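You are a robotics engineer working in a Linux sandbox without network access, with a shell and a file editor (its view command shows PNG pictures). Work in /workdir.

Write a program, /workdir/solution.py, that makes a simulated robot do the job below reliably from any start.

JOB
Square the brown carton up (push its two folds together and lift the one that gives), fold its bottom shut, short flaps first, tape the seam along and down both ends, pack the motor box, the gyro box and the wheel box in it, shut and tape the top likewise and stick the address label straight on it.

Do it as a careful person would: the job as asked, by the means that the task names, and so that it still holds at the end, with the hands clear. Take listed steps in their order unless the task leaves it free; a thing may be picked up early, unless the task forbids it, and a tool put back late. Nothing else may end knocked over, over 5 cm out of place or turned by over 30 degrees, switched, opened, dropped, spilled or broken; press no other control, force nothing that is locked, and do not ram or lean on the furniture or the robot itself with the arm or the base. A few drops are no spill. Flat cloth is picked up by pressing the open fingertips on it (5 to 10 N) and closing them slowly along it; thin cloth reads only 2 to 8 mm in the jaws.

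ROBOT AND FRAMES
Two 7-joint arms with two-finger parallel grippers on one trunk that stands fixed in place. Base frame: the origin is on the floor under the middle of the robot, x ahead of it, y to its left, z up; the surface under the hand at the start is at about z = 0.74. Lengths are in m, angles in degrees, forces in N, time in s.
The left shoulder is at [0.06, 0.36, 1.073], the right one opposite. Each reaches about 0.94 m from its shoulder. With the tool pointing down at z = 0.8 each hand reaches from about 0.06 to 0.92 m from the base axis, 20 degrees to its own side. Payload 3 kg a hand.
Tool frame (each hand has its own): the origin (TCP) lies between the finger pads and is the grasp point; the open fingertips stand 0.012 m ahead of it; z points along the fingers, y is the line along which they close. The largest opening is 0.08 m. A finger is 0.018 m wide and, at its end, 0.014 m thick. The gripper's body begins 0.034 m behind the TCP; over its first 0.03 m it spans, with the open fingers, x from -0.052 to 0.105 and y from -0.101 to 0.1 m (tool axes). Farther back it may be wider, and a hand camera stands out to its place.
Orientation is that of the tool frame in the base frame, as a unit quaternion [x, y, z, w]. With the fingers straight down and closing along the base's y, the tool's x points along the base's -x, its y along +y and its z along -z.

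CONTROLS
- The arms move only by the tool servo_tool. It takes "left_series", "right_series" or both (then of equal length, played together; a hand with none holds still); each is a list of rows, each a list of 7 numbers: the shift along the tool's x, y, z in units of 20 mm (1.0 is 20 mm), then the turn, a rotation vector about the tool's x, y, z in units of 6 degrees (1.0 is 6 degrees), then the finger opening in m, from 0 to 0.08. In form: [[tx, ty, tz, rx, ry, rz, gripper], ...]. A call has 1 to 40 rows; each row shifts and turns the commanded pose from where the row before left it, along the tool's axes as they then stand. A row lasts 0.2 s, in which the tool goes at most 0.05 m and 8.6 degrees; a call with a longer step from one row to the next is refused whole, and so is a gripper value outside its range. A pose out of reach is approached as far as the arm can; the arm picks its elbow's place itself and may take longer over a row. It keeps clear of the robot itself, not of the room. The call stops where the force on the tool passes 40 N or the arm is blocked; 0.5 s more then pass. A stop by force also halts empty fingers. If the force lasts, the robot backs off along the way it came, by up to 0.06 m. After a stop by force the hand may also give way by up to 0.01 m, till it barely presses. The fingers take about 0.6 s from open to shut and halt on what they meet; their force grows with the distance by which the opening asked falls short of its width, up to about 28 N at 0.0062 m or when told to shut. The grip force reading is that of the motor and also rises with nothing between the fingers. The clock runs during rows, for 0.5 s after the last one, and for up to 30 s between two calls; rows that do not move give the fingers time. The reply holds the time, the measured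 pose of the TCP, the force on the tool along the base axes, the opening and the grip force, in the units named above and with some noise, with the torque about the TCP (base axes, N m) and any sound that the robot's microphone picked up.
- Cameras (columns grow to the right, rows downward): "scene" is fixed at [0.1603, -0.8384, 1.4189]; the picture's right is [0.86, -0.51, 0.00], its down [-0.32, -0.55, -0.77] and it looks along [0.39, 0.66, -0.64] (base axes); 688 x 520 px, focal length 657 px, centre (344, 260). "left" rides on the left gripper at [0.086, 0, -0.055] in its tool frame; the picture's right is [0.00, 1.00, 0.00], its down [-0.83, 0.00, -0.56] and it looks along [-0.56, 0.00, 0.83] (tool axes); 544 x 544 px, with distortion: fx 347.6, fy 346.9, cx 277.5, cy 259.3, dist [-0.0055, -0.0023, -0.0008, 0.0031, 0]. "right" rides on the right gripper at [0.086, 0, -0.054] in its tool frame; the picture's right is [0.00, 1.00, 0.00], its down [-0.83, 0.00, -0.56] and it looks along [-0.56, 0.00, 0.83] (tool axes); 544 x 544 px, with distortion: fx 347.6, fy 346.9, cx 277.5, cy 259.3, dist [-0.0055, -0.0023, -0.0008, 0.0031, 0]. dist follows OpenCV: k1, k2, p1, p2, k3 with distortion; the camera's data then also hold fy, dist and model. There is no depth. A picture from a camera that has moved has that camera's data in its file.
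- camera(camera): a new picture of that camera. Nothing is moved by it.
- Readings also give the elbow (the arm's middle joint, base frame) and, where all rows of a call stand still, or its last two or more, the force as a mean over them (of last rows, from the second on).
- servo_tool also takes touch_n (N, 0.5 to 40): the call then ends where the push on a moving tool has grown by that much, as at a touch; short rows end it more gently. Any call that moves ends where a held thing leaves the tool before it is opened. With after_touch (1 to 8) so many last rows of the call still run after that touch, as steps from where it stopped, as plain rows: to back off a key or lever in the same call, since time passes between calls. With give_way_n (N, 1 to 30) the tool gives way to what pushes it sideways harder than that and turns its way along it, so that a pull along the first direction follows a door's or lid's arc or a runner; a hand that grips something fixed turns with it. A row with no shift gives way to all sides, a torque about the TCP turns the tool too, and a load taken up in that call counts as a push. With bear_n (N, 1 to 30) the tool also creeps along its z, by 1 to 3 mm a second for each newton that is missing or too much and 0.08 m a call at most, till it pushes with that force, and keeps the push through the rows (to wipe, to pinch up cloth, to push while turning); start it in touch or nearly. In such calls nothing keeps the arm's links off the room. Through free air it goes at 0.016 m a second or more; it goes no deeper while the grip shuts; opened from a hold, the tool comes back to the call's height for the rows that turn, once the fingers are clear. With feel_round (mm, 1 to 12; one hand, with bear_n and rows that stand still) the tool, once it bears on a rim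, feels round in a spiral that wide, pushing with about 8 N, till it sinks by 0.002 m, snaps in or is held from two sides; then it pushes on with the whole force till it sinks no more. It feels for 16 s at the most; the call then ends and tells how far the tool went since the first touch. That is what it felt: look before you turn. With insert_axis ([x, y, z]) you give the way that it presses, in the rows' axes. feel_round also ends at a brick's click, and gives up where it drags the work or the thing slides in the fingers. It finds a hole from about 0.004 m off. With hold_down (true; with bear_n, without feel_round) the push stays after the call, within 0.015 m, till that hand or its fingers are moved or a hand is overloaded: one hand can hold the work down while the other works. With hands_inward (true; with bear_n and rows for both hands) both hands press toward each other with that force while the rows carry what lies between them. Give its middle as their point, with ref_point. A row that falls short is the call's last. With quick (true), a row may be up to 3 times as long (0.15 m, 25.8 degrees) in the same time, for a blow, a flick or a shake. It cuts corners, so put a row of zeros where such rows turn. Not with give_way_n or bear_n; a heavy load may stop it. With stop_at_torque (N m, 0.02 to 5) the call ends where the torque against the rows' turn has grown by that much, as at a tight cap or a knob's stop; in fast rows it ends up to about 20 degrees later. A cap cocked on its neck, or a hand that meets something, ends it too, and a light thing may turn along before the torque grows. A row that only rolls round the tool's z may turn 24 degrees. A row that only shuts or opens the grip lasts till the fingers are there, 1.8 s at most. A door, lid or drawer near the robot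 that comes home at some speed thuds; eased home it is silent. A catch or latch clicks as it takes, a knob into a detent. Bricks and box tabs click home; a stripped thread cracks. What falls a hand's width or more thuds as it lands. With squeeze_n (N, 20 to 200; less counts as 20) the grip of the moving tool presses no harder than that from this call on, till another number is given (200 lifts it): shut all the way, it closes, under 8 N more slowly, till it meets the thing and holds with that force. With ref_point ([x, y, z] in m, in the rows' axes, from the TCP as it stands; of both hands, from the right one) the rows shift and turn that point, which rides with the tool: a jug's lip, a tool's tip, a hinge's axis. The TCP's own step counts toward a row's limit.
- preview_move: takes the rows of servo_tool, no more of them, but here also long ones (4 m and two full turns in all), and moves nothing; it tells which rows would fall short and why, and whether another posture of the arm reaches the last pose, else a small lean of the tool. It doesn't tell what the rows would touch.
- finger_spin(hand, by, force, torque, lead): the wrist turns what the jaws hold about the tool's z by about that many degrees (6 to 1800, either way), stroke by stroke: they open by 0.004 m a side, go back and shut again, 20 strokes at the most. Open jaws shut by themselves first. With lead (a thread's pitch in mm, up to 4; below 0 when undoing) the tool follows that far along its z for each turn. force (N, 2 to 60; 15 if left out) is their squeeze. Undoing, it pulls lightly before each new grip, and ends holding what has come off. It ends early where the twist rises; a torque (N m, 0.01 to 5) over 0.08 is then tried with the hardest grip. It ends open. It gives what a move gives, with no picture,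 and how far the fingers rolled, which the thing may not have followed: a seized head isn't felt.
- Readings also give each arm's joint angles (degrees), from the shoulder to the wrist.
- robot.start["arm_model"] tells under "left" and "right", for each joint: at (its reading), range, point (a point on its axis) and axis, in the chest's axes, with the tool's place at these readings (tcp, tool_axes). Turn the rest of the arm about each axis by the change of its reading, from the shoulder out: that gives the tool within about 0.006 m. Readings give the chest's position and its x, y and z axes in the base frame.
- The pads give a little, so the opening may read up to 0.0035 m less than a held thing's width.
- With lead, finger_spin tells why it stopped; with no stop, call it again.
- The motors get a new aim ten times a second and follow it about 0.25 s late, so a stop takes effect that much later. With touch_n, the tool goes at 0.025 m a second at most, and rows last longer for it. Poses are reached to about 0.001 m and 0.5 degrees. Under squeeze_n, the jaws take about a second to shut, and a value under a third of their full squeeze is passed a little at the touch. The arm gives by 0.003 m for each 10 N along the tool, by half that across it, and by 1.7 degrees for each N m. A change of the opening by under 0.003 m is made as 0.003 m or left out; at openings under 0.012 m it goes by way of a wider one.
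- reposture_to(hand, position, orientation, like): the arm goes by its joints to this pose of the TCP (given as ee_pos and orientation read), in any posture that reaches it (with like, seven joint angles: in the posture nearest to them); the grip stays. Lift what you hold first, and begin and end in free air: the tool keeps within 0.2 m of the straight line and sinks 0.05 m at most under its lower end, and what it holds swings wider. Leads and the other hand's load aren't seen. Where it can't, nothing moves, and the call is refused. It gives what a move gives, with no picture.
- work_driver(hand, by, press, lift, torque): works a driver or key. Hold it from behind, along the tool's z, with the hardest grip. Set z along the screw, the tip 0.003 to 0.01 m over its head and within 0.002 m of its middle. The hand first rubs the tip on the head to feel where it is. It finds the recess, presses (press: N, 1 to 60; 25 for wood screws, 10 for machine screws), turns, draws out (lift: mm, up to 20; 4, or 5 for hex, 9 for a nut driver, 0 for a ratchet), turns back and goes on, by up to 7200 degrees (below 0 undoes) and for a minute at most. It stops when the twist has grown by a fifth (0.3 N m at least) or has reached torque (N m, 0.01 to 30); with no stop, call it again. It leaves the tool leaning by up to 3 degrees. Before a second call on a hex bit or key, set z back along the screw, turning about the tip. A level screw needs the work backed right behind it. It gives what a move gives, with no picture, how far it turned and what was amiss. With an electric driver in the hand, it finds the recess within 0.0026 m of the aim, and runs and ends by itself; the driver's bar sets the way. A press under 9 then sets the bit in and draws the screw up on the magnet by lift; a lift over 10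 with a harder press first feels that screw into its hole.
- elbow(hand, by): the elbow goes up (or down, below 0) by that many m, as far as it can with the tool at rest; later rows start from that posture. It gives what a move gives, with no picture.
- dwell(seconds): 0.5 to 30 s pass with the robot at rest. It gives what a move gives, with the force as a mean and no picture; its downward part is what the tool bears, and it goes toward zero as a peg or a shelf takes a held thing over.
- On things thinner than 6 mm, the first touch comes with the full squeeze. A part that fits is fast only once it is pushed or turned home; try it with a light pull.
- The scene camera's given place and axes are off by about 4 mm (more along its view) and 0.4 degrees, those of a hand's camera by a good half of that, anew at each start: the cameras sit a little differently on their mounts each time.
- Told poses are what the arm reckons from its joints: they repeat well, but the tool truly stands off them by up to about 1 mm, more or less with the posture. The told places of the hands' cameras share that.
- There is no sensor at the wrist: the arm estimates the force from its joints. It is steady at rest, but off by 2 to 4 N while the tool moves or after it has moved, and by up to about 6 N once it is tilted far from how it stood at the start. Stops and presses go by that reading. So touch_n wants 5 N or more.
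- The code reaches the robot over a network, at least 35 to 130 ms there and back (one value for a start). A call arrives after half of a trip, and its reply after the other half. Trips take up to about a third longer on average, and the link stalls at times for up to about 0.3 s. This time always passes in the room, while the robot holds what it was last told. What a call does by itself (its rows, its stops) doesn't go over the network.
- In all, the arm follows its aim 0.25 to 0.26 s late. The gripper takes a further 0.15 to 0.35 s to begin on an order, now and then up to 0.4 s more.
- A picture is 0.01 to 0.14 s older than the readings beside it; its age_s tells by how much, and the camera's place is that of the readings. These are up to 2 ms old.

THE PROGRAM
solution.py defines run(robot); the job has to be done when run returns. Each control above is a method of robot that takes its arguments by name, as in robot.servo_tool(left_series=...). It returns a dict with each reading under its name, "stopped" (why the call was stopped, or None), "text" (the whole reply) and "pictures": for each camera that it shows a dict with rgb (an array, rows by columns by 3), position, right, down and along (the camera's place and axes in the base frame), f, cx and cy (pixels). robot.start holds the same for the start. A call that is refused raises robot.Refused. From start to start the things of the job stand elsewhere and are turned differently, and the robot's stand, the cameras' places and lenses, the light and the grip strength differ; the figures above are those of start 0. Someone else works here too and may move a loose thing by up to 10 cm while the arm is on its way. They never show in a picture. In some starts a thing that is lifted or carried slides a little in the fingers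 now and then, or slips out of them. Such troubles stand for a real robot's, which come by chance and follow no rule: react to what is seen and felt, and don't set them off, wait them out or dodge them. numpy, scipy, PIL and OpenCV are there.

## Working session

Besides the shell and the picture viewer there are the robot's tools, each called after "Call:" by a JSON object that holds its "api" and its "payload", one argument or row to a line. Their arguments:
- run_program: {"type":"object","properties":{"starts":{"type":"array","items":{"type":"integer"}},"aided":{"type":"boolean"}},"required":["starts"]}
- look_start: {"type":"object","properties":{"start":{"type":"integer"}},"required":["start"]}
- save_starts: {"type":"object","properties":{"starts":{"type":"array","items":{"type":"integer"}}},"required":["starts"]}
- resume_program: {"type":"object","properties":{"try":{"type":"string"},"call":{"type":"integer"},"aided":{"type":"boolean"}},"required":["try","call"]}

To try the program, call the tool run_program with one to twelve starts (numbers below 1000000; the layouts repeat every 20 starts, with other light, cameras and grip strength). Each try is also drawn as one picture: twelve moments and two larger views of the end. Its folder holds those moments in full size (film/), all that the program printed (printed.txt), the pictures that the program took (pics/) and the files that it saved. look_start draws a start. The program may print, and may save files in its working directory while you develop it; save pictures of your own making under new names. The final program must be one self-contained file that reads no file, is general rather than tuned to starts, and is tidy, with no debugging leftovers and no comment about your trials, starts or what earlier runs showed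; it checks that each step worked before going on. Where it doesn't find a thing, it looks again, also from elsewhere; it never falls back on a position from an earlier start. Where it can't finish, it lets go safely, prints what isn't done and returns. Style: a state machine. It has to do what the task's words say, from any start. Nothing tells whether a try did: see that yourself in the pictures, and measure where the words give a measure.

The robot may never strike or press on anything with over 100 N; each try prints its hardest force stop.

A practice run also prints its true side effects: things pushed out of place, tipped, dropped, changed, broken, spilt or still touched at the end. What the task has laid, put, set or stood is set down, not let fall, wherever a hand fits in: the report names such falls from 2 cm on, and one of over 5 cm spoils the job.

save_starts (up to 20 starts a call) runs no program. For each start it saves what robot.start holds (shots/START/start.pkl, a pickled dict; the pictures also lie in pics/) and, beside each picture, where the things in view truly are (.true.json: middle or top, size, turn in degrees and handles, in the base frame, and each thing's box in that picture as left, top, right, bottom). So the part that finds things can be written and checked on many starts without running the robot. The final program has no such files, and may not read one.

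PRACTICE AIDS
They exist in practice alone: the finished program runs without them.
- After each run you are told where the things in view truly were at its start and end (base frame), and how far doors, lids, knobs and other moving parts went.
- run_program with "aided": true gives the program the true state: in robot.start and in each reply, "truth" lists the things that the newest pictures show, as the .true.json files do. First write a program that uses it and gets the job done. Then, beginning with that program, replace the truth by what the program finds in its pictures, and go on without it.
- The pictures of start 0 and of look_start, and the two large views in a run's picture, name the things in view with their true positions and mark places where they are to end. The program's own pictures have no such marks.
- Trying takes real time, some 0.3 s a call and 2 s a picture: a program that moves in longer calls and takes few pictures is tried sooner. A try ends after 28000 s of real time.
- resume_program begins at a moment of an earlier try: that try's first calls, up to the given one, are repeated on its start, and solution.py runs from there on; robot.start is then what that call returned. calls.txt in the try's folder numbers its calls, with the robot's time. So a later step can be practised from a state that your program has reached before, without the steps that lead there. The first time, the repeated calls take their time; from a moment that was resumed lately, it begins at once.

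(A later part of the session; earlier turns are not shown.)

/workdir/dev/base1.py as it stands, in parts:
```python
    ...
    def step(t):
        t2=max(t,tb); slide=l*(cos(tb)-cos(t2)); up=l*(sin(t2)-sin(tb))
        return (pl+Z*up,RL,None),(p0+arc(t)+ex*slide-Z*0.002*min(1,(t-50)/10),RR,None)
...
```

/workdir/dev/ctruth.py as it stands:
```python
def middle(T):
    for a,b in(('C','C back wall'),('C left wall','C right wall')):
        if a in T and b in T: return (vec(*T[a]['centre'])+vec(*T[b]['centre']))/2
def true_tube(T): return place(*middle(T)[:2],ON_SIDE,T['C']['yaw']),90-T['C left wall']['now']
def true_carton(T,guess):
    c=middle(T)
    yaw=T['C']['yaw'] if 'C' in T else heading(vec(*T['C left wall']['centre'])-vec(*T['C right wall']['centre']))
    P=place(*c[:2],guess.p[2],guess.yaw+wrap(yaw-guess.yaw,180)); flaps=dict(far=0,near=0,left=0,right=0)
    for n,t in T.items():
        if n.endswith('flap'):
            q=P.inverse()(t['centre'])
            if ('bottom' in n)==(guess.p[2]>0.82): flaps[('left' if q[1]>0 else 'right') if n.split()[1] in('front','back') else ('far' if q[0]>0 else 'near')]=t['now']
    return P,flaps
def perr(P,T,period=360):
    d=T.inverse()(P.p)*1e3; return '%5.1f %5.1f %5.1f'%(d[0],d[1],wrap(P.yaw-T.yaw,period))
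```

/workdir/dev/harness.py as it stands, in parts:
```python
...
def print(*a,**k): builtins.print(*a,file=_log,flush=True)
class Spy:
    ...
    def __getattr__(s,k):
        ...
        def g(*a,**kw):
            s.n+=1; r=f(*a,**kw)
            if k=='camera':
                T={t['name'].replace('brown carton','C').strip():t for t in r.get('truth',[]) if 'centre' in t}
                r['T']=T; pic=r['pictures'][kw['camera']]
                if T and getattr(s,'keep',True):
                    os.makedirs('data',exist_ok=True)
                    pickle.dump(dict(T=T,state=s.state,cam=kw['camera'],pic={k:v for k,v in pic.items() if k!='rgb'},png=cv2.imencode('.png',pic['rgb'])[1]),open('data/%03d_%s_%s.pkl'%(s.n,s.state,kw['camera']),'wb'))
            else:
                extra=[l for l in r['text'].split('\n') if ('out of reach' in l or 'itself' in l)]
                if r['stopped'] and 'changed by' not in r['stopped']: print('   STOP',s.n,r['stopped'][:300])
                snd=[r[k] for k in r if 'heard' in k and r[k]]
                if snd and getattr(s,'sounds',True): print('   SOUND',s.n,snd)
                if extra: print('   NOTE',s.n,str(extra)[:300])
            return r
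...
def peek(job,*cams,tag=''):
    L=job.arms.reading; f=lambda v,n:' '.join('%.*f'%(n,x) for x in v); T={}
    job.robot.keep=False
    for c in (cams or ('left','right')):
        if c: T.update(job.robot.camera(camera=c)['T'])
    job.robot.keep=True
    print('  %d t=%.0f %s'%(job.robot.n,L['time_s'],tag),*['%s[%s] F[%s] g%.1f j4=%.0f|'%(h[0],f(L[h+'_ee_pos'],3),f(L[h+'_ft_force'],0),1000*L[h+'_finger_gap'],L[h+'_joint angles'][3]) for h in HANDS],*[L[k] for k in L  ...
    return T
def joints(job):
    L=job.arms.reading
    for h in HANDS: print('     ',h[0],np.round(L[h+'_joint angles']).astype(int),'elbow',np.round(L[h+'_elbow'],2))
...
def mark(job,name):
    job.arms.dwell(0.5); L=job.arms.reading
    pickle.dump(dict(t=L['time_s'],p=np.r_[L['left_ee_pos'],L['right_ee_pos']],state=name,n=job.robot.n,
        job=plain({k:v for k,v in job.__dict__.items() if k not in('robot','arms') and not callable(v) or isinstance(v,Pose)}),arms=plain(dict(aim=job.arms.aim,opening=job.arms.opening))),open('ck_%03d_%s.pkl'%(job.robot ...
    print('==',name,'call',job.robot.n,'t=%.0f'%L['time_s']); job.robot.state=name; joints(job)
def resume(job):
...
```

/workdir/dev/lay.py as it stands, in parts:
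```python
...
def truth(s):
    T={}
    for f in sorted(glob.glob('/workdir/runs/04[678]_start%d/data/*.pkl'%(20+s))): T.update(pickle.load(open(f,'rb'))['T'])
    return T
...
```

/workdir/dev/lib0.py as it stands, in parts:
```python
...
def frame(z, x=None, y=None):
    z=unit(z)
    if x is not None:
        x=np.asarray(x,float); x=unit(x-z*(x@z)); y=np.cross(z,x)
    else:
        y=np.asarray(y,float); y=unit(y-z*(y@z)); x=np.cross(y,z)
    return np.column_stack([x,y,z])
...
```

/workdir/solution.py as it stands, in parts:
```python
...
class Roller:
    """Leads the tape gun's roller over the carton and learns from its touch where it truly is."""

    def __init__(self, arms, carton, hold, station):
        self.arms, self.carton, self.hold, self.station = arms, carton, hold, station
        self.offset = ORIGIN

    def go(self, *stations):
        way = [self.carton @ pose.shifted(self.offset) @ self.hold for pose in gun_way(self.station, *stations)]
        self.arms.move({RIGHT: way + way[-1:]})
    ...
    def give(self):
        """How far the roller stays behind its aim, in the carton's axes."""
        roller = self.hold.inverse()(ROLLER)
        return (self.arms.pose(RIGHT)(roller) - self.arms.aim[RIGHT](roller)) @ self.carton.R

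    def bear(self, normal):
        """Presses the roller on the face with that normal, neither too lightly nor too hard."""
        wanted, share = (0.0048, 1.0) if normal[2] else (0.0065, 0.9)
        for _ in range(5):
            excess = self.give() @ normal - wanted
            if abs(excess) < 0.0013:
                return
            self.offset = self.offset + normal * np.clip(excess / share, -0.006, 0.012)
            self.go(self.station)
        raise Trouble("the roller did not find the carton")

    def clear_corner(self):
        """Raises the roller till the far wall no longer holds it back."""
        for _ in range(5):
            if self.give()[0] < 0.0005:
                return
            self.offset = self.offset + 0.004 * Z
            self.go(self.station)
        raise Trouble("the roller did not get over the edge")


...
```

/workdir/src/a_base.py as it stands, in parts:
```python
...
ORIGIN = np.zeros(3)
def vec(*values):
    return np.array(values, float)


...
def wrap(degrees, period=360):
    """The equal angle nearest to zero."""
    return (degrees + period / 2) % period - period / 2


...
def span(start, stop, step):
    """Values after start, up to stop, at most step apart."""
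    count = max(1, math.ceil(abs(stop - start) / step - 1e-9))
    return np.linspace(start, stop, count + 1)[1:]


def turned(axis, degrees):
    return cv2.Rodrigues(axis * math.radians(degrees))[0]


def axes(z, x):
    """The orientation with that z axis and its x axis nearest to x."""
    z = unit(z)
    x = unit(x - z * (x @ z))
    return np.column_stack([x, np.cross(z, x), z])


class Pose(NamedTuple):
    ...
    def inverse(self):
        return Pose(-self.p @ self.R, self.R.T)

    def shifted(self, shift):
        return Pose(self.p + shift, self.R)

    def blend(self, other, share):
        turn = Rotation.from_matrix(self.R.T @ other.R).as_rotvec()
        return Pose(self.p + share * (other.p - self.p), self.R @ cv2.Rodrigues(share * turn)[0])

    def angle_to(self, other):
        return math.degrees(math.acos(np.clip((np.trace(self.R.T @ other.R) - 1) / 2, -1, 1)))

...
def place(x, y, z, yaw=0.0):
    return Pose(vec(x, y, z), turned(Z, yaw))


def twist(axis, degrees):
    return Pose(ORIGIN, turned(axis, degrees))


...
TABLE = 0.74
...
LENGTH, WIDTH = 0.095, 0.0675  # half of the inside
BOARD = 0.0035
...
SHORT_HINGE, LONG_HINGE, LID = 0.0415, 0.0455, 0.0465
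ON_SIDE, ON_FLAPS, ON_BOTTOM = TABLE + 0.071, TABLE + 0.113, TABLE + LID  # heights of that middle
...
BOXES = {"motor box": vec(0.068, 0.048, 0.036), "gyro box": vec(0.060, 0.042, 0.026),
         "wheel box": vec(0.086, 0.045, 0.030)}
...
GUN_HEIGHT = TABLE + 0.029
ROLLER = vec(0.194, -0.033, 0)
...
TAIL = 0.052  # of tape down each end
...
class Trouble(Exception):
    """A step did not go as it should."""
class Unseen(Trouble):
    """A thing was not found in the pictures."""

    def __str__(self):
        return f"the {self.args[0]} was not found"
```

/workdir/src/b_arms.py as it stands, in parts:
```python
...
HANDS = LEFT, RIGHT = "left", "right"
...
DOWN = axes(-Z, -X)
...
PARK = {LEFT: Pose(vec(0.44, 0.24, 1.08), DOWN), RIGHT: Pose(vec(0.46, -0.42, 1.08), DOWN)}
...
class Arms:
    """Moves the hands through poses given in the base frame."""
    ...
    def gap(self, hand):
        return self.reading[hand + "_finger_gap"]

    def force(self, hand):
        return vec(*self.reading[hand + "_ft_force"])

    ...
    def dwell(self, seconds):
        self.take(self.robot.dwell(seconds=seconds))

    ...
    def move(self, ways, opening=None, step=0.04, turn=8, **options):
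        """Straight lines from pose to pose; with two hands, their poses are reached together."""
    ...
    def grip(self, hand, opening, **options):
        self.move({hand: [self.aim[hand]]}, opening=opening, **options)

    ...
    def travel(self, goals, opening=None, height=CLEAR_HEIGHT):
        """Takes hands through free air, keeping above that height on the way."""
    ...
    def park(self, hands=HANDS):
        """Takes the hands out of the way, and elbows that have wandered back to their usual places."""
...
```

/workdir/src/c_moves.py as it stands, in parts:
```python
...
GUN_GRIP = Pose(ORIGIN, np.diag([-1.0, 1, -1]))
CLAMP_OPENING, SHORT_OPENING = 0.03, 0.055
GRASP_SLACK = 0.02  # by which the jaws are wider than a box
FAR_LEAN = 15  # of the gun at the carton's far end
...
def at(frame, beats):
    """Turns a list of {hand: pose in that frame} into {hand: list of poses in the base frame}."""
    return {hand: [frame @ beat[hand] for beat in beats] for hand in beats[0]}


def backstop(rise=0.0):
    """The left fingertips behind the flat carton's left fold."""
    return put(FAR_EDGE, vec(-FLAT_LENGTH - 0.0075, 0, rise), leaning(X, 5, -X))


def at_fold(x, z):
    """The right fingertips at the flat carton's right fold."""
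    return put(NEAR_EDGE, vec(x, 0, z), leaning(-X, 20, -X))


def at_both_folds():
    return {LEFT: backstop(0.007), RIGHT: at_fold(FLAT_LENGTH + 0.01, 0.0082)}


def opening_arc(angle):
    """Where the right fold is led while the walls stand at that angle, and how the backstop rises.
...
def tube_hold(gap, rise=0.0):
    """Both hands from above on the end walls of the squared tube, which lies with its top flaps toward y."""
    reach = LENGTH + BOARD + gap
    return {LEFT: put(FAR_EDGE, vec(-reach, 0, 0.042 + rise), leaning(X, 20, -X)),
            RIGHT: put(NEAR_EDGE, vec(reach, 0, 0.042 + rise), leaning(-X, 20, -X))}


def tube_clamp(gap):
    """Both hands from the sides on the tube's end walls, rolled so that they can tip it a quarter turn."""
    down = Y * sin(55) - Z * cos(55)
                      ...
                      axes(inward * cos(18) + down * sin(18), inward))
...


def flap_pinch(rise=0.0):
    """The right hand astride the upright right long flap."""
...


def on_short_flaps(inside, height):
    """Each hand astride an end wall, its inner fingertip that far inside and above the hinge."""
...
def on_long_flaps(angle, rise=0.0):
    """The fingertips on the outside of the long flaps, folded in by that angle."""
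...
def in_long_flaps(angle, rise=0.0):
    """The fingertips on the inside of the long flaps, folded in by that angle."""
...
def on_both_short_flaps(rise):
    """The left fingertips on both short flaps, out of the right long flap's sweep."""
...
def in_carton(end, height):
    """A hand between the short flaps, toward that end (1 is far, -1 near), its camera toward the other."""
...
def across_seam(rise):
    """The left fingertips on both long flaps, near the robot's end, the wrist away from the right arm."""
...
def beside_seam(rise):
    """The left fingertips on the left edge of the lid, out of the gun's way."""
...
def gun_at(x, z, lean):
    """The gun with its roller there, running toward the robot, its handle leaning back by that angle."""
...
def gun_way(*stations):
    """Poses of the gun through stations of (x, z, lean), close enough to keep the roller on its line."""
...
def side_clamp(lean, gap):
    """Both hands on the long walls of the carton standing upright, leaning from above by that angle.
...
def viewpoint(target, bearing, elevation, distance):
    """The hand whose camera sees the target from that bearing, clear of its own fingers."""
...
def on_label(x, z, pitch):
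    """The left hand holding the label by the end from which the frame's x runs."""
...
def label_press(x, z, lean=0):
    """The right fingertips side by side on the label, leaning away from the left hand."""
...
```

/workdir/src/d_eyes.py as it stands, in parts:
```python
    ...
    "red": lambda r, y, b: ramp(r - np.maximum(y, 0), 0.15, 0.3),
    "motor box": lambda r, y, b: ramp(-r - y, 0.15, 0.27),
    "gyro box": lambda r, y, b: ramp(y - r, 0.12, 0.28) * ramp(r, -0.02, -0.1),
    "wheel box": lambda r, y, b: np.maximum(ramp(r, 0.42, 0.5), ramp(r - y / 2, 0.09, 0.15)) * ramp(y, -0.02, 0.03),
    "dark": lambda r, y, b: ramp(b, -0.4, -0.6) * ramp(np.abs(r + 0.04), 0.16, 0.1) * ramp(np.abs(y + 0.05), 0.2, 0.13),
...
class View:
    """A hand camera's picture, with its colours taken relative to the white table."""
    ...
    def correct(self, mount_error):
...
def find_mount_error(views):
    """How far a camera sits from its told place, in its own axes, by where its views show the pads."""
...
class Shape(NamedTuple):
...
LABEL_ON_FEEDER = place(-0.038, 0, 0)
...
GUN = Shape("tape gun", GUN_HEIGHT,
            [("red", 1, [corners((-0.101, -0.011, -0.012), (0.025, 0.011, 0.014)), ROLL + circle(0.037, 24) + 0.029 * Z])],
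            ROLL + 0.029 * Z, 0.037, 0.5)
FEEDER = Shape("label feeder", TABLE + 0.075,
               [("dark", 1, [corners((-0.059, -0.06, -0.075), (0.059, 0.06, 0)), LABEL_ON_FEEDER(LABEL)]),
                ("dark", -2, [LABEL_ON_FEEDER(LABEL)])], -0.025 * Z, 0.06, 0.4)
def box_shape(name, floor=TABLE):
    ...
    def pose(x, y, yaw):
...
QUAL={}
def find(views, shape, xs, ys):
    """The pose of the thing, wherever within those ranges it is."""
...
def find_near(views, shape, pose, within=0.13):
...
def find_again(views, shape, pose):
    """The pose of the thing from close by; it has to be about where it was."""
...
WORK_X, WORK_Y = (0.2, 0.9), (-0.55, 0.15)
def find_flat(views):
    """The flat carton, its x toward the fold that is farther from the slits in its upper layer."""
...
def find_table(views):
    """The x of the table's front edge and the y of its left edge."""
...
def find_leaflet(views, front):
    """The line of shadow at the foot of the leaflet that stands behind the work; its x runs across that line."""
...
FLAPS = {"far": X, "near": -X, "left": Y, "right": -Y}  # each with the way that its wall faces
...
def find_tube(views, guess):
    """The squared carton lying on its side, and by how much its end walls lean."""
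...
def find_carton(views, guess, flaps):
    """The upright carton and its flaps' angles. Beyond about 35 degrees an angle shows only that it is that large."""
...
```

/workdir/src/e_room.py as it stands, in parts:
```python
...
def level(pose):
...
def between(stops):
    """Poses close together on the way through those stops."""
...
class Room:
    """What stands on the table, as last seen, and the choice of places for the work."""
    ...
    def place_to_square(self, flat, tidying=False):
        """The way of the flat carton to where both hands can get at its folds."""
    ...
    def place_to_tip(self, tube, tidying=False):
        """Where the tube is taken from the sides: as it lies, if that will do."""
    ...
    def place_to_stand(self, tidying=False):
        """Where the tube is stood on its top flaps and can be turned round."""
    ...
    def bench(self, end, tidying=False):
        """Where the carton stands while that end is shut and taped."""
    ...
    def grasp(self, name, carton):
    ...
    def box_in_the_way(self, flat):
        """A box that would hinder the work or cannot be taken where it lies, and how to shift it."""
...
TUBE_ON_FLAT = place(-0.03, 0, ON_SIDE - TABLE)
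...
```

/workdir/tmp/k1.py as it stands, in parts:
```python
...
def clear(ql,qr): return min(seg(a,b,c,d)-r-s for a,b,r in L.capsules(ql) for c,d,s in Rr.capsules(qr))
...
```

```bash
cd /workdir; cat >> src/c_moves.py <<'E'


def above(point, attempt=0):
    """A viewpoint over that point of the table; each further attempt looks from elsewhere."""
    bearing, elevation = ((180, 76), (150, 68), (210, 68))[attempt % 3]
    return viewpoint(vec(np.clip(point[0], 0.42, 0.7), point[1], TABLE), bearing, elevation, 0.42)


def around(pose, attempt=0):
    """Viewpoints for both hands, across opposite corners of the carton."""
    bearing = 65 + wrap(pose.yaw - 15, 90) + (0, -18, 18)[attempt % 3]
    return {hand: viewpoint(pose.p, bearing - 180 * (hand == RIGHT), 48, 0.33 + 0.03 * (attempt > 0)) for hand in HANDS}
E
cat > src/f_job.py <<'E'

# ---------------------------------------------------------------- the job

class Roller:
    """Leads the tape gun's roller over the carton and learns from its touch where it truly is."""

    def __init__(self, arms, carton, hold, station):
        self.arms, self.carton, self.hold, self.station = arms, carton, hold, station
        self.offset = ORIGIN

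    def go(self, *stations):
        way = [self.carton @ pose.shifted(self.offset) @ self.hold for pose in gun_way(self.station, *stations)]
        self.arms.move({RIGHT: way + way[-1:]})
        self.station = stations[-1]

    def give(self):
        """How far the roller stays behind its aim, in the carton's axes."""
        roller = self.hold.inverse()(ROLLER)
        return (self.arms.pose(RIGHT)(roller) - self.arms.aim[RIGHT](roller)) @ self.carton.R

    def bear(self, normal):
        """Presses the roller on the face with that normal, neither too lightly nor too hard, and rolls on meanwhile."""
        wanted, share = (0.0048, 1.0) if normal[2] else (0.0065, 0.9)
        for _ in range(5):
            excess = self.give() @ normal - wanted
            if abs(excess) < 0.0013:
                return
            self.offset = self.offset + normal * np.clip(excess / share, -0.006, 0.012)
            self.go(self.station + 0.0015 * vec(-normal[2], normal[0], 0))
        raise Trouble("the roller did not find the carton")

    def clear_corner(self):
        """Raises the roller till the far wall no longer holds it back."""
        for _ in range(5):
            if self.give()[0] < 0.0005:
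                return
            self.offset = self.offset + 0.004 * Z
            self.go(self.station)
        raise Trouble("the roller did not get over the edge")


def expect(condition, trouble):
    if not condition:
        raise Trouble(trouble)


def apart(a, b):
    return np.linalg.norm((a.p - b.p)[:2])


class Job:
    """The state machine: each state looks, does one step and returns the next state, which checks that step."""

    def __init__(self, robot):
        self.robot = robot
        self.arms = Arms(robot)
        self.mount_errors = dict.fromkeys(HANDS, ORIGIN)
        self.attempt = 0
        self.end = "bottom"
        self.shifts = self.drags = self.turns = 0

    # -- looking

    def picture(self, hand):
        reply = self.robot.camera(camera=hand)
        return View(reply["pictures"][hand], self.arms.pose(hand), self.arms.gap(hand)).correct(self.mount_errors[hand])

    def look(self, viewpoints):
        self.arms.travel(viewpoints, opening=0.08)
        return [self.picture(hand) for hand in viewpoints]

    def seek(self, viewpoints, finder):
        """What the finder sees from the first of a few viewpoints that shows it."""
        for attempt in range(3):
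            try:
                return finder(self.look(viewpoints(attempt)))
            except Unseen:
                if attempt == 2:
                    raise

    def see(self, hand, shape, last_seen):
        return self.seek(lambda attempt: {hand: above(last_seen(shape.mark), attempt)},
                         lambda views: find_near(views, shape, last_seen))

    def see_flat(self):
        self.flat = self.seek(lambda attempt: {RIGHT: above(self.flat.p + 0.03 * X, attempt)}, find_flat)
        return self.flat

    def see_carton(self):
        for _ in range(2):
            guess = self.carton
            self.carton, self.flaps = self.seek(lambda attempt: around(guess, attempt),
                                                lambda views: find_carton(views, guess, self.flaps))
            if apart(guess, self.carton) < 0.04:
                break
        return self.carton

    # -- moving

    def work(self, frame, beats, **options):
        return self.arms.move(at(frame, beats), **options)

    def reach(self, frame, beat, **options):
        self.arms.travel({hand: frame @ pose for hand, pose in beat.items()}, **options)

    def carry(self, frames, beat, **options):
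        """Moves a frame through those poses while the hands keep their places in it."""
        self.arms.move({hand: [frame @ pose for frame in frames] for hand, pose in beat.items()}, **options)

    def slide(self, hand, way, touch):
        """From just above, presses the fingertips on a thing and draws it along; touch is the hand's pose in its frame."""
        self.carry([way[0].shifted(0.003 * Z)], {hand: touch}, step=0.012)
        self.carry([way[0].shifted(-0.005 * Z)], {hand: touch}, step=0.003)
        self.carry([frame.shifted(-0.005 * Z) for frame in between(way)], {hand: touch})
        self.arms.shift([hand], 0.04 * Z, step=0.015)

    def shift_box(self, name, way, touch, opening):
        self.arms.travel({LEFT: (way[0] @ touch).shifted(0.05 * Z)}, opening=opening)
        find_again([self.picture(LEFT)], box_shape(name), self.room.boxes[name])
        self.slide(LEFT, way, touch)
        self.room.boxes[name] = self.see(LEFT, box_shape(name), way[-1])

    # -- states: making ready

    def survey(self):
        aside = (0, 0.05, -0.05)[self.attempt % 3]
        views = []
        for x, elevation in ((0.45, 84), (0.66, 78)):
            views += self.look({hand: viewpoint(vec(x, y + aside, TABLE), 180, elevation, 0.5)
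                                for hand, y in ((LEFT, 0.06), (RIGHT, -0.34))})
        for hand, own in zip(HANDS, (views[0::2], views[1::2])):
            error = find_mount_error(own)
            self.mount_errors[hand] = self.mount_errors[hand] + error
            for view in own:
                view.correct(error)
        front, left = find_table(views)
        self.flat = find_flat(views)
        self.room = Room(front, left, find_leaflet(views, front), find(views, GUN, WORK_X, (-0.7, -0.2)),
                         find(views, FEEDER, WORK_X, (-0.25, 0.35)),
                         {name: find(views, box_shape(name), WORK_X, (-0.3, 0.35)) for name in BOXES})
        self.arms.park()
        return self.make_room

    def make_room(self):
        shift = self.shifts < 6 and self.room.box_in_the_way(self.flat)
        if not shift:
            self.arms.park([LEFT])
            return self.place_flat
        self.shifts += 1
        self.shift_box(*shift)
        return self.make_room

    def place_flat(self):
        flat = self.see_flat()
        way = [level(flat), *self.room.place_to_square(flat).way]
        if apart(flat, way[-1]) < 0.006 and flat.angle_to(way[-1]) < 4 or self.drags == 5:
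            return self.square_up
        self.drags += 1
        touch = Pose(vec(0, 0, TABLE + 0.023), turned(Z, -way[0].blend(way[-1], 0.5).yaw) @ DOWN)
        self.arms.travel({RIGHT: (way[0] @ touch).shifted(0.05 * Z)}, opening=0.08)
        self.slide(RIGHT, way, touch)
        self.flat = way[-1].shifted(TABLE * Z)
        return self.place_flat

    # -- states: squaring the carton and standing it up

    def square_up(self):
        arms, flat = self.arms, self.flat
        self.reach(flat.shifted(0.05 * Z), at_both_folds(), opening=0.04)
        self.picture(LEFT)
        self.work(flat, [at_both_folds()], step=0.02)
        self.work(flat, [{LEFT: backstop(-0.007)}], step=0.002, touch_n=6)
        floor = (flat.inverse() @ arms.aim[LEFT]).p[2] - backstop().p[2] + 0.0003
        self.work(flat, [{LEFT: backstop(floor), RIGHT: at_fold(0.138, 0.0082)}], step=0.004)
        beats = [{LEFT: backstop(floor + rise), RIGHT: at_fold(x, z)} for x, z, rise in map(opening_arc, span(2, 98, 2))]
        self.work(flat, beats[:24])
        self.work(flat, beats[24:])
        away = (-0.02 * X, -0.03 * X + 0.08 * Z, -0.08 * X + 0.22 * Z)
        self.work(flat, [{LEFT: beats[-1][LEFT].shifted(by)} for by in away])
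        self.work(flat, [{RIGHT: at_fold(*opening_arc(angle)[:2])} for angle in span(98, 130, 2)])
        arms.dwell(10)
        self.work(flat, [{RIGHT: at_fold(*opening_arc(angle)[:2])} for angle in span(130, 90, 5)])
        arms.shift([RIGHT], flat.R @ vec(0.02, 0, 0.05), step=0.01)
        self.tube = flat @ TUBE_ON_FLAT
        return self.place_tube

    def see_tube(self):
        guess = self.tube
        self.tube, shear = self.seek(lambda attempt: around(guess, attempt), lambda views: find_tube(views, guess))
        expect(abs(shear) < 12, "the carton is not square")
        return self.tube

    def place_tube(self):
        tube = self.see_tube()
        goal = self.room.place_to_tip(tube).way[0].shifted(ON_SIDE * Z)
        if apart(tube, goal) < 0.004 and tube.angle_to(goal) < 2:
            return self.stand_up
        self.arms.park()
        self.reach(tube, tube_hold(0.025, 0.06), opening=CLAMP_OPENING)
        self.work(tube, [tube_hold(0.015)], step=0.02)
        self.work(tube, [tube_hold(-0.004)], step=0.004)
        self.carry(between([tube, tube.shifted(0.09 * Z), goal.shifted(0.09 * Z), goal.shifted(0.01 * Z)]), tube_hold(-0.004))
        self.work(goal, [tube_hold(-0.004)], step=0.004)
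        self.work(goal, [tube_hold(0.015)], step=0.006)
        self.work(goal, [tube_hold(0.025, 0.06)])
        self.tube = goal
        self.see_tube()
        return self.stand_up

    def stand_up(self):
        tube, goal = self.tube, self.room.place_to_stand().way[0].shifted(ON_FLAPS * Z)
        self.arms.park()
        self.reach(tube.shifted(0.1 * Z), tube_clamp(0.03), opening=CLAMP_OPENING)
        self.work(tube, [tube_clamp(0.018)], step=0.025)
        self.work(tube, [tube_clamp(-0.004)], step=0.004)
        lifted, stood = tube.shifted(0.12 * Z), goal @ twist(X, -90)
        self.work(lifted, [tube_clamp(-0.004)], step=0.012)
        self.carry([lifted.blend(goal.shifted(0.08 * Z), share) @ twist(X, -90 * share) for share in span(0, 1, 1 / 18)],
                   tube_clamp(-0.004))
        self.work(stood.shifted(0.015 * Z), [tube_clamp(-0.004)], step=0.015)
        self.work(stood, [tube_clamp(-0.004)], step=0.005)
        self.work(stood, [tube_clamp(0.018)], step=0.006)
        self.work(stood.shifted(0.15 * Z), [tube_clamp(0.05)])
        self.arms.park()
        self.carton, self.flaps = goal @ twist(Z, 180), dict.fromkeys(FLAPS, 0)
        return self.turn_to_bench

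    def turn_to_bench(self):
        arms, carton = self.arms, self.see_carton()
        if not self.turns:
            self.bench = self.room.bench("bottom").way[0].shifted(ON_FLAPS * Z)
        if apart(carton, self.bench) < 0.012 and carton.angle_to(self.bench) < 5 or self.turns == 3:
            return self.fold_short_flaps
        self.turns += 1
        arms.travel({LEFT: PARK[LEFT], RIGHT: carton @ flap_pinch(0.06)}, opening=0.04)
        self.work(carton, [{RIGHT: flap_pinch()}], step=0.02)
        arms.grip(RIGHT, 0)
        self.carry([carton, *between([carton, self.bench])], {RIGHT: flap_pinch(0.012)})
        self.work(self.bench, [{RIGHT: flap_pinch()}], step=0.004)
        arms.grip(RIGHT, 0.025)
        self.work(self.bench, [{RIGHT: flap_pinch(0.07)}])
        self.carton = self.bench
        return self.turn_to_bench

    # -- states: shutting an end

    def folded(self, *flaps):
        return all(self.flaps[flap] > 25 for flap in flaps)

    def fold_short_flaps(self):
        arms, carton = self.arms, self.carton
        arms.park()
        for hand in (RIGHT, LEFT):
            arms.travel({hand: carton @ on_short_flaps(-0.018, 0.1)[hand]}, opening=SHORT_OPENING)
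        self.work(carton, [on_short_flaps(-0.016, 0.042)], step=0.02)
        way = [(0.03, 0.042), (0.03, -0.007)]
        if self.end == "bottom":
            way += [(0.026, -0.022), (0.02, -0.03), (0.012, -0.035)]
        self.work(carton, [on_short_flaps(*stop) for stop in way], step=0.005)
        arms.dwell(6)
        self.work(carton, [on_short_flaps(*stop) for stop in way[::-1]], step=0.008)
        self.work(carton, [on_short_flaps(0.03, 0.055), on_short_flaps(-0.01, 0.1)])
        arms.travel({LEFT: PARK[LEFT]})
        self.flaps.update(far=60, near=60)
        self.see_carton()
        expect(self.folded("far", "near"), "a short flap stayed up")
        return self.fold_long_flaps

    def fold_long_flaps(self):
        arms, carton = self.arms, self.carton
        first = min(self.flaps["left"], self.flaps["right"], 0) - 14
        arms.park()
        if self.end == "bottom":
            self.reach(carton, on_long_flaps(first, 0.07), opening=0.06)
            self.work(carton, [on_long_flaps(first)], step=0.02)
            self.work(carton, [on_long_flaps(angle) for angle in span(first, 55, 5)])
        else:
            self.reach(carton, {LEFT: on_both_short_flaps(0.09), RIGHT: on_long_flaps(first, 0.08)[RIGHT].shifted(-0.01 * Y)}, opening=0.08)
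            self.work(carton, [{LEFT: on_both_short_flaps(-0.004), RIGHT: on_long_flaps(first)[RIGHT]}], step=0.008)
            self.work(carton, [{RIGHT: on_long_flaps(angle)[RIGHT]} for angle in span(first, 55, 5)])
            way = [on_both_short_flaps(0.09).shifted(0.02 * Y), on_long_flaps(first - 6, 0.08)[LEFT].shifted(0.01 * Y), on_long_flaps(first - 6)[LEFT]]
            self.work(carton, [{LEFT: pose} for pose in way], step=0.015)
            self.work(carton, [{LEFT: on_long_flaps(angle)[LEFT]} for angle in span(first - 6, 55, 5)])
        self.work(carton, [on_long_flaps(angle) for angle in span(55, 92, 5)])
        arms.dwell(4)
        self.work(carton, [on_long_flaps(angle) for angle in span(92, 30, 10)] + [on_long_flaps(25, 0.08)])
        self.flaps.update(left=50, right=50)
        self.see_carton()
        expect(self.folded(*FLAPS), "a long flap stayed up")
        return self.take_gun

    # -- states: taping an end

    def take_gun(self):
        arms, carton = self.arms, self.carton
        arms.park()
        self.room.gun = self.see(RIGHT, GUN, self.room.gun)
        arms.travel({LEFT: carton @ across_seam(0.08), RIGHT: (self.room.gun @ GUN_GRIP).shifted(0.07 * Z)}, opening=0.06)
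        self.room.gun = find_again([self.picture(RIGHT)], GUN, self.room.gun)
        arms.move({LEFT: [carton @ across_seam(-0.012)], RIGHT: [self.room.gun @ GUN_GRIP]}, step=0.006)
        arms.grip(RIGHT, 0)
        expect(0.017 < arms.gap(RIGHT) < 0.027, "the tape gun was missed")
        arms.shift([RIGHT], 0.05 * Z, step=0.02)
        self.hold = GUN_GRIP
        return self.tape

    def tape(self):
        arms, carton = self.arms, self.carton
        end, top = LENGTH + BOARD, LID
        self.picture(RIGHT)
        arms.travel({RIGHT: (carton @ gun_at(end - 0.02, top + 0.07, 0) @ self.hold).shifted(-0.18 * carton.R[:, 1])}, height=1.1)
        start = (end + 0.03, top + 0.06, 10)
        arms.move({RIGHT: [carton @ gun_at(*start) @ self.hold]}, step=0.03)
        self.picture(RIGHT)
        roller = Roller(arms, carton, self.hold, start)
        roller.go((end + 0.025, top - TAIL - 0.006, FAR_LEAN), (end + 0.005, top - TAIL, FAR_LEAN))
        roller.bear(X)
        roller.go((end + 0.005, top - 0.003, FAR_LEAN), (end + 0.005, top + 0.013, FAR_LEAN))
        roller.clear_corner()
        roller.go((end - 0.002, top + 0.013, FAR_LEAN), (end - 0.005, top + 0.0065, FAR_LEAN))
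        roller.bear(Z)
        roller.go((end - 0.075, top + 0.0065, FAR_LEAN))
        self.work(carton, [{LEFT: across_seam(0.05)}], step=0.015)
        way = [across_seam(0.05).shifted(0.1 * Y), beside_seam(0.04).shifted(0.04 * Y), beside_seam(0.01)]
        self.work(carton, [{LEFT: pose} for pose in way], opening=0.08)
        self.work(carton, [{LEFT: beside_seam(-0.009)}], step=0.005)
        roller.go((-0.03, top + 0.007, -10), (-end + 0.025, top + 0.0055, -38), (-end + 0.012, top + 0.0055, -46))
        roller.bear(Z)
        roller.go((-end + 0.002, top + 0.0055, -50), (-end - 0.007, top + 0.009, -55), (-end - 0.013, top + 0.002, -55),
                  (-end - 0.011, top - 0.006, -55), (-end - 0.004, top - 0.012, -55))
        roller.bear(-X)
        arms.heard = ""
        roller.go((-end - 0.004, top - TAIL + 0.004, -55))
        for lean in range(-47, -29, 4):
            roller.go((-end - 0.004, top - TAIL - 0.0004 * (lean + 47), lean))
            if "snap" in arms.heard:
                break
        roller.go((-end - 0.03, top - TAIL, -35), (-end - 0.035, top + 0.05, -20), (-end, top + 0.08, 0))
        self.work(carton, [{LEFT: beside_seam(0.05)}])
        return self.put_gun_back

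    def put_gun_back(self):
        arms = self.arms
        hand = self.room.gun @ self.hold
        arms.shift([RIGHT], vec(0.1, -0.15, 0))
        arms.travel({LEFT: PARK[LEFT], RIGHT: hand.shifted(0.06 * Z)}, height=1.1)
        self.picture(RIGHT)
        arms.move({RIGHT: [hand]}, step=0.008)
        arms.grip(RIGHT, 0.05)
        arms.shift([RIGHT], 0.08 * Z)
        arms.park()
        return self.check_tape

    def check_tape(self):
        self.flaps = dict.fromkeys(FLAPS, 90)
        self.see_carton()
        return self.turn_over if self.end == "bottom" else self.take_label

    # -- states: packing

    def turn_over(self):
        arms, upright = self.arms, self.carton @ twist(Y, 180)
        goal = self.room.bench("top").way[0].shifted(ON_BOTTOM * Z)
        arms.park()
        self.reach(upright.shifted(0.1 * Z), side_clamp(-45, 0.04), opening=0.06)
        self.work(upright, [side_clamp(-45, 0.02)], step=0.02)
        self.work(upright, [side_clamp(-45, -0.006)], step=0.004)
        lifted, high = (place(*pose.p[:2], 0.96, pose.yaw) for pose in (self.carton, self.carton.blend(goal, 0.5)))
        self.carry([pose @ twist(Y, 180) for pose in (lifted, high)], side_clamp(-45, -0.006), step=0.015)
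        self.work(high @ twist(Y, 180), [side_clamp(lean, -0.006) for lean in span(-45, -1, 5)])
        self.carry([high @ twist(Y, angle) for angle in span(-180, 0, 6)], side_clamp(-1, -0.006))
        self.work(high, [side_clamp(lean, -0.006) for lean in span(0, 30, 5)])
        self.carry([goal.shifted(rise * Z) for rise in (0.12, 0.02)], side_clamp(30, -0.006), step=0.015)
        self.work(goal, [side_clamp(30, -0.006)], step=0.004)
        self.work(goal, [side_clamp(30, 0.02)], step=0.006)
        self.work(goal.shifted(0.16 * Z), [side_clamp(30, 0.06)])
        self.carton, self.flaps, self.end = goal, dict.fromkeys(FLAPS, 0), "top"
        arms.park()
        return self.splay

    def splay(self):
        arms, carton = self.arms, self.see_carton()
        arms.park()
        self.reach(carton, in_long_flaps(16, 0.05), opening=0.06)
        self.work(carton, [in_long_flaps(16)], step=0.01)
        self.work(carton, [in_long_flaps(angle) for angle in span(16, -85, 6)])
        arms.dwell(5)
        self.work(carton, [in_long_flaps(angle) for angle in span(-85, -15, 10)] + [in_long_flaps(-15, 0.07)])
        self.flaps.update(left=-47, right=-47)
        self.see_carton()
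        expect(max(self.flaps["left"], self.flaps["right"]) < -25, "a long flap did not stay open")
        arms.park()
        return self.pack

    def pack(self):
        arms, room, carton = self.arms, self.room, self.carton
        name = next(iter(room.boxes))
        size, shape = BOXES[name], box_shape(name)
        end, height = PACKING[name]
        room.boxes[name] = self.see(LEFT, shape, room.boxes[name])
        hand, _ = room.grasp(name, carton)
        arms.travel({LEFT: hand.shifted(0.06 * Z)}, opening=size[1] + GRASP_SLACK)
        room.boxes[name] = find_again([self.picture(LEFT)], shape, room.boxes[name])
        hand, _ = room.grasp(name, carton)
        arms.move({LEFT: [hand.shifted(0.03 * Z), hand]}, step=0.012)
        arms.grip(LEFT, 0)
        expect(abs(arms.gap(LEFT) - size[1] + 0.002) < 0.005, f"the {name} was missed")
        arms.travel({LEFT: carton @ in_carton(end, 0.17)}, height=1.0)
        self.picture(LEFT)
        self.work(carton, [{LEFT: in_carton(end, 0.06)}], step=0.02)
        self.work(carton, [{LEFT: in_carton(end, height)}], step=0.005)
        arms.grip(LEFT, size[1] + 0.006)
        self.work(carton, [{LEFT: in_carton(end, 0.16)}], step=0.02)
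        self.picture(LEFT)
        del room.boxes[name]
        if room.boxes:
            return self.pack
        self.see_carton()
        return self.fold_short_flaps

    # -- states: the label

    def take_label(self):
        arms = self.arms
        arms.park()
        self.room.feeder = self.see(LEFT, FEEDER, self.room.feeder)
        label = self.room.feeder @ LABEL_ON_FEEDER
        arms.travel({LEFT: label @ on_label(-0.075, 0.05, 38)}, opening=0.06)
        self.picture(LEFT)
        self.work(label, [{LEFT: on_label(-0.065, 0.018, 38)}], step=0.015)
        self.work(label, [{LEFT: on_label(-0.031, 0.018, 38)}], step=0.006)
        arms.grip(LEFT, 0)
        self.work(label, [{LEFT: on_label(-0.028, 0.045, 38)}, {LEFT: on_label(-0.02, 0.09, 38)}], step=0.006)
        self.picture(LEFT)
        return self.stick_label

    def stick_label(self):
        arms = self.arms
        spot = self.carton @ place(0, 0.032, LID)
        arms.travel({LEFT: spot @ on_label(-0.011, 0.09, 42)}, height=1.0)
        self.picture(LEFT)
        way = ((-0.011, 0.063, 42), (-0.021, 0.05, 45), (-0.028, 0.035, 49), (-0.0314, 0.021, 52))
        self.work(spot, [{LEFT: on_label(*stop)} for stop in way], step=0.004)
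        arms.travel({RIGHT: spot @ label_press(0.06, 0.05, 35)}, opening=0.02, height=1.0)
        self.work(spot, [{RIGHT: label_press(0.03, 0.012, 35)}], step=0.01)
        self.work(spot, [{RIGHT: label_press(0.03, -0.004, 35)}], step=0.004)
        arms.grip(LEFT, 0.008)
        self.work(spot, [{LEFT: on_label(-0.045, 0.024, 52)}, {LEFT: on_label(-0.07, 0.03, 52)}], step=0.004)
        self.work(spot, [{LEFT: on_label(-0.12, 0.09, 52)}], step=0.02)
        self.work(spot, [{RIGHT: label_press(0.03, 0.03, 35)}], step=0.01)
        arms.park([LEFT])
        return self.press_label

    def press_label(self):
        spot = self.carton @ place(0, 0.032, LID)
        self.work(spot, [{RIGHT: label_press(0.033, 0.03)}])
        for x in (0.033, 0.011, -0.011, -0.033):
            self.work(spot, [{RIGHT: label_press(x, z)} for z in (0.012, -0.004, -0.004, 0.012)], step=0.006)
        self.arms.park()
        self.see_carton()
        self.look({RIGHT: above(spot.p)})
        self.arms.park()
        return None


PACKING = {"motor box": (-1, -0.002), "gyro box": (-1, 0.021), "wheel box": (1, -0.002)}
E
python3 - <<'E'
s=open('/workdir/dev/harness.py').read()
s=s.replace("pickle.dump(dict(T=T,state=s.state,cam=kw['camera'],","c=kw['camera']; A=s.job.arms; s.T.update(T); s.last=T\n                    pickle.dump(dict(T=T,state=s.state,cam=c,hand=tuple(A.pose(c)) if c in HANDS else None,gap=A.gap(c) if c in HANDS else 0,err=s.job.mount_errors.get(c),carton=tuple(getattr(s.job,'carton',())),")
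s=s.replace("if T and getattr(s,'keep',True):","if getattr(s,'keep',True):")
s=s.replace("r['T']=T; pic=","pic=").replace("s.n+=1; r=f(*a,**kw)","s.n+=1; r=f(*a,**kw); s.reply=r")
s=s.replace("T.update(job.robot.camera(camera=c)['T'])","T.update({t['name'].replace('brown carton','C').strip():t for t in job.robot.camera(camera=c).get('truth',[]) if 'centre' in t})")
s=s.replace("job.robot.state=name; joints(job)","job.robot.state=name")
s=s.replace("    job.arms.dwell(0.5); L=job.arms.reading\n","    L=job.arms.reading\n    if name not in('tape',): job.arms.dwell(0.5); L=job.arms.reading\n")
open('/workdir/dev/harness.py','w').write(s)
E
cat > dev/truth.py <<'E'

SPY=[None]
def _wrap(name,report):
    f=globals()[name]
    def g(*a,**k):
        try: r=f(*a,**k)
        except Trouble as e: print('   %s: %s'%(name,e),{k:np.round(v,2) for k,v in QUAL.items() if k!='leaf'}); QUAL.clear(); raise
        T={}
        for v in a[0]: T.update(getattr(v,'T',{}))
        try: print('   %d %s'%(SPY[0].n,report(r,T,*a)))
        except Exception as e: print('   %d %s'%(SPY[0].n,name),'(no truth)',r if name=='' else '',{k:np.round(v,2) for k,v in QUAL.items() if k!='leaf'})
        QUAL.clear(); return r
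    globals()[name]=g
def _shape(P,T,views,shape,*a):
    n=shape.name
    if n=='carton': t=T['C']; Q=place(*t['centre'][:2],TABLE,t['yaw'])@place(0.069,0,0)
    elif n=='tape gun': t=T['red tape gun']; Q=place(*t['centre'][:2],GUN_HEIGHT,t['yaw'])@place(-0.0523,-0.0173,0)
    elif n=='label feeder': t=T['address label']; Q=place(*t['centre'][:2],0.815,t['yaw']+90)@place(0.038,0,0)
    else: t=T[n]; Q=place(*t['centre'],t['yaw'])
    return '%s at %.3f %.3f %.0f err %s q%.2f'%(n,*P.p[:2],P.yaw,perr(P,Q,shape.period),QUAL[n])
def _tube(r,T,*a):
    Q,sh=true_tube(T); return 'tube at %.3f %.3f %.0f err %s shear %.1f (%.1f) q%.2f'%(*r[0].p[:2],r[0].yaw,perr(r[0],Q),r[1],sh,QUAL['tube'])
def _carton(r,T,*a):
    Q,fl=true_carton(T,r[0]); return 'carton at %.3f %.3f %.0f err %s flaps %s (%s) sh %s q%.2f'%(*r[0].p[:2],r[0].yaw,perr(r[0],Q),*[' '.join('%.0f'%x for x in d.values()) for d in(r[1],fl)],T.get('C left wall',{}).get('now'),QUAL['carton'])
_wrap('fit_shape',_shape); _wrap('find_tube',_tube); _wrap('find_carton',_carton)
_picture=Job.picture
def picture(self,hand):
    v=_picture(self,hand); v.T=self.robot.last; return v
Job.picture=picture
_go=Roller.go
def go(self,*st):
    _go(self,*st); A=self.arms
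    if VERB: print('   roller',A.robot.n,np.round(vec(*self.station)*[1e3,1e3,1]),'give',np.round(1e3*self.give(),1),'off',np.round(1e3*self.offset,1),np.round(A.force(RIGHT)@self.carton.R),A.gap(RIGHT))
Roller.go=go
VERB=True
def run(robot):
    job=Job(Spy(robot)); SPY[0]=job.robot; job.robot.job=job; state=resume(job); first=state is not None; state=state or job.survey
    stop=open('/workdir/dev/stop').read().split()
    while state:
        if not first: mark(job,state.__name__)
        if state.__name__ in stop and not first: break
        first=False
        try: state=state()
        except Exception as e:
            print('FAIL',traceback.format_exc()[-700:]); peek(job,'scene','left','right'); joints(job); break
    print('end',job.robot.n,job.arms.reading['time_s'])
E
cat > dev/build.sh <<'E'
#!/bin/bash
cd /workdir; echo "$@" > dev/stop
cat src/a_base.py src/b_arms.py src/c_moves.py src/d_eyes.py src/e_room.py src/f_job.py dev/harness.py dev/ctruth.py dev/truth.py > solution.py; python3 -m py_compile solution.py
E
cat > dev/logs.sh <<'E'
#!/bin/bash
# usage: logs.sh run [egrep -v pattern]
for D in /workdir/runs/$1*; do echo "#### $(basename $D)"; grep -Ev "${2:-^zzz}" $D/log.txt | cut -c1-200; done
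E
chmod +x dev/logs.sh; dev/build.sh fold_short_flaps
```

```text
(no output)
```

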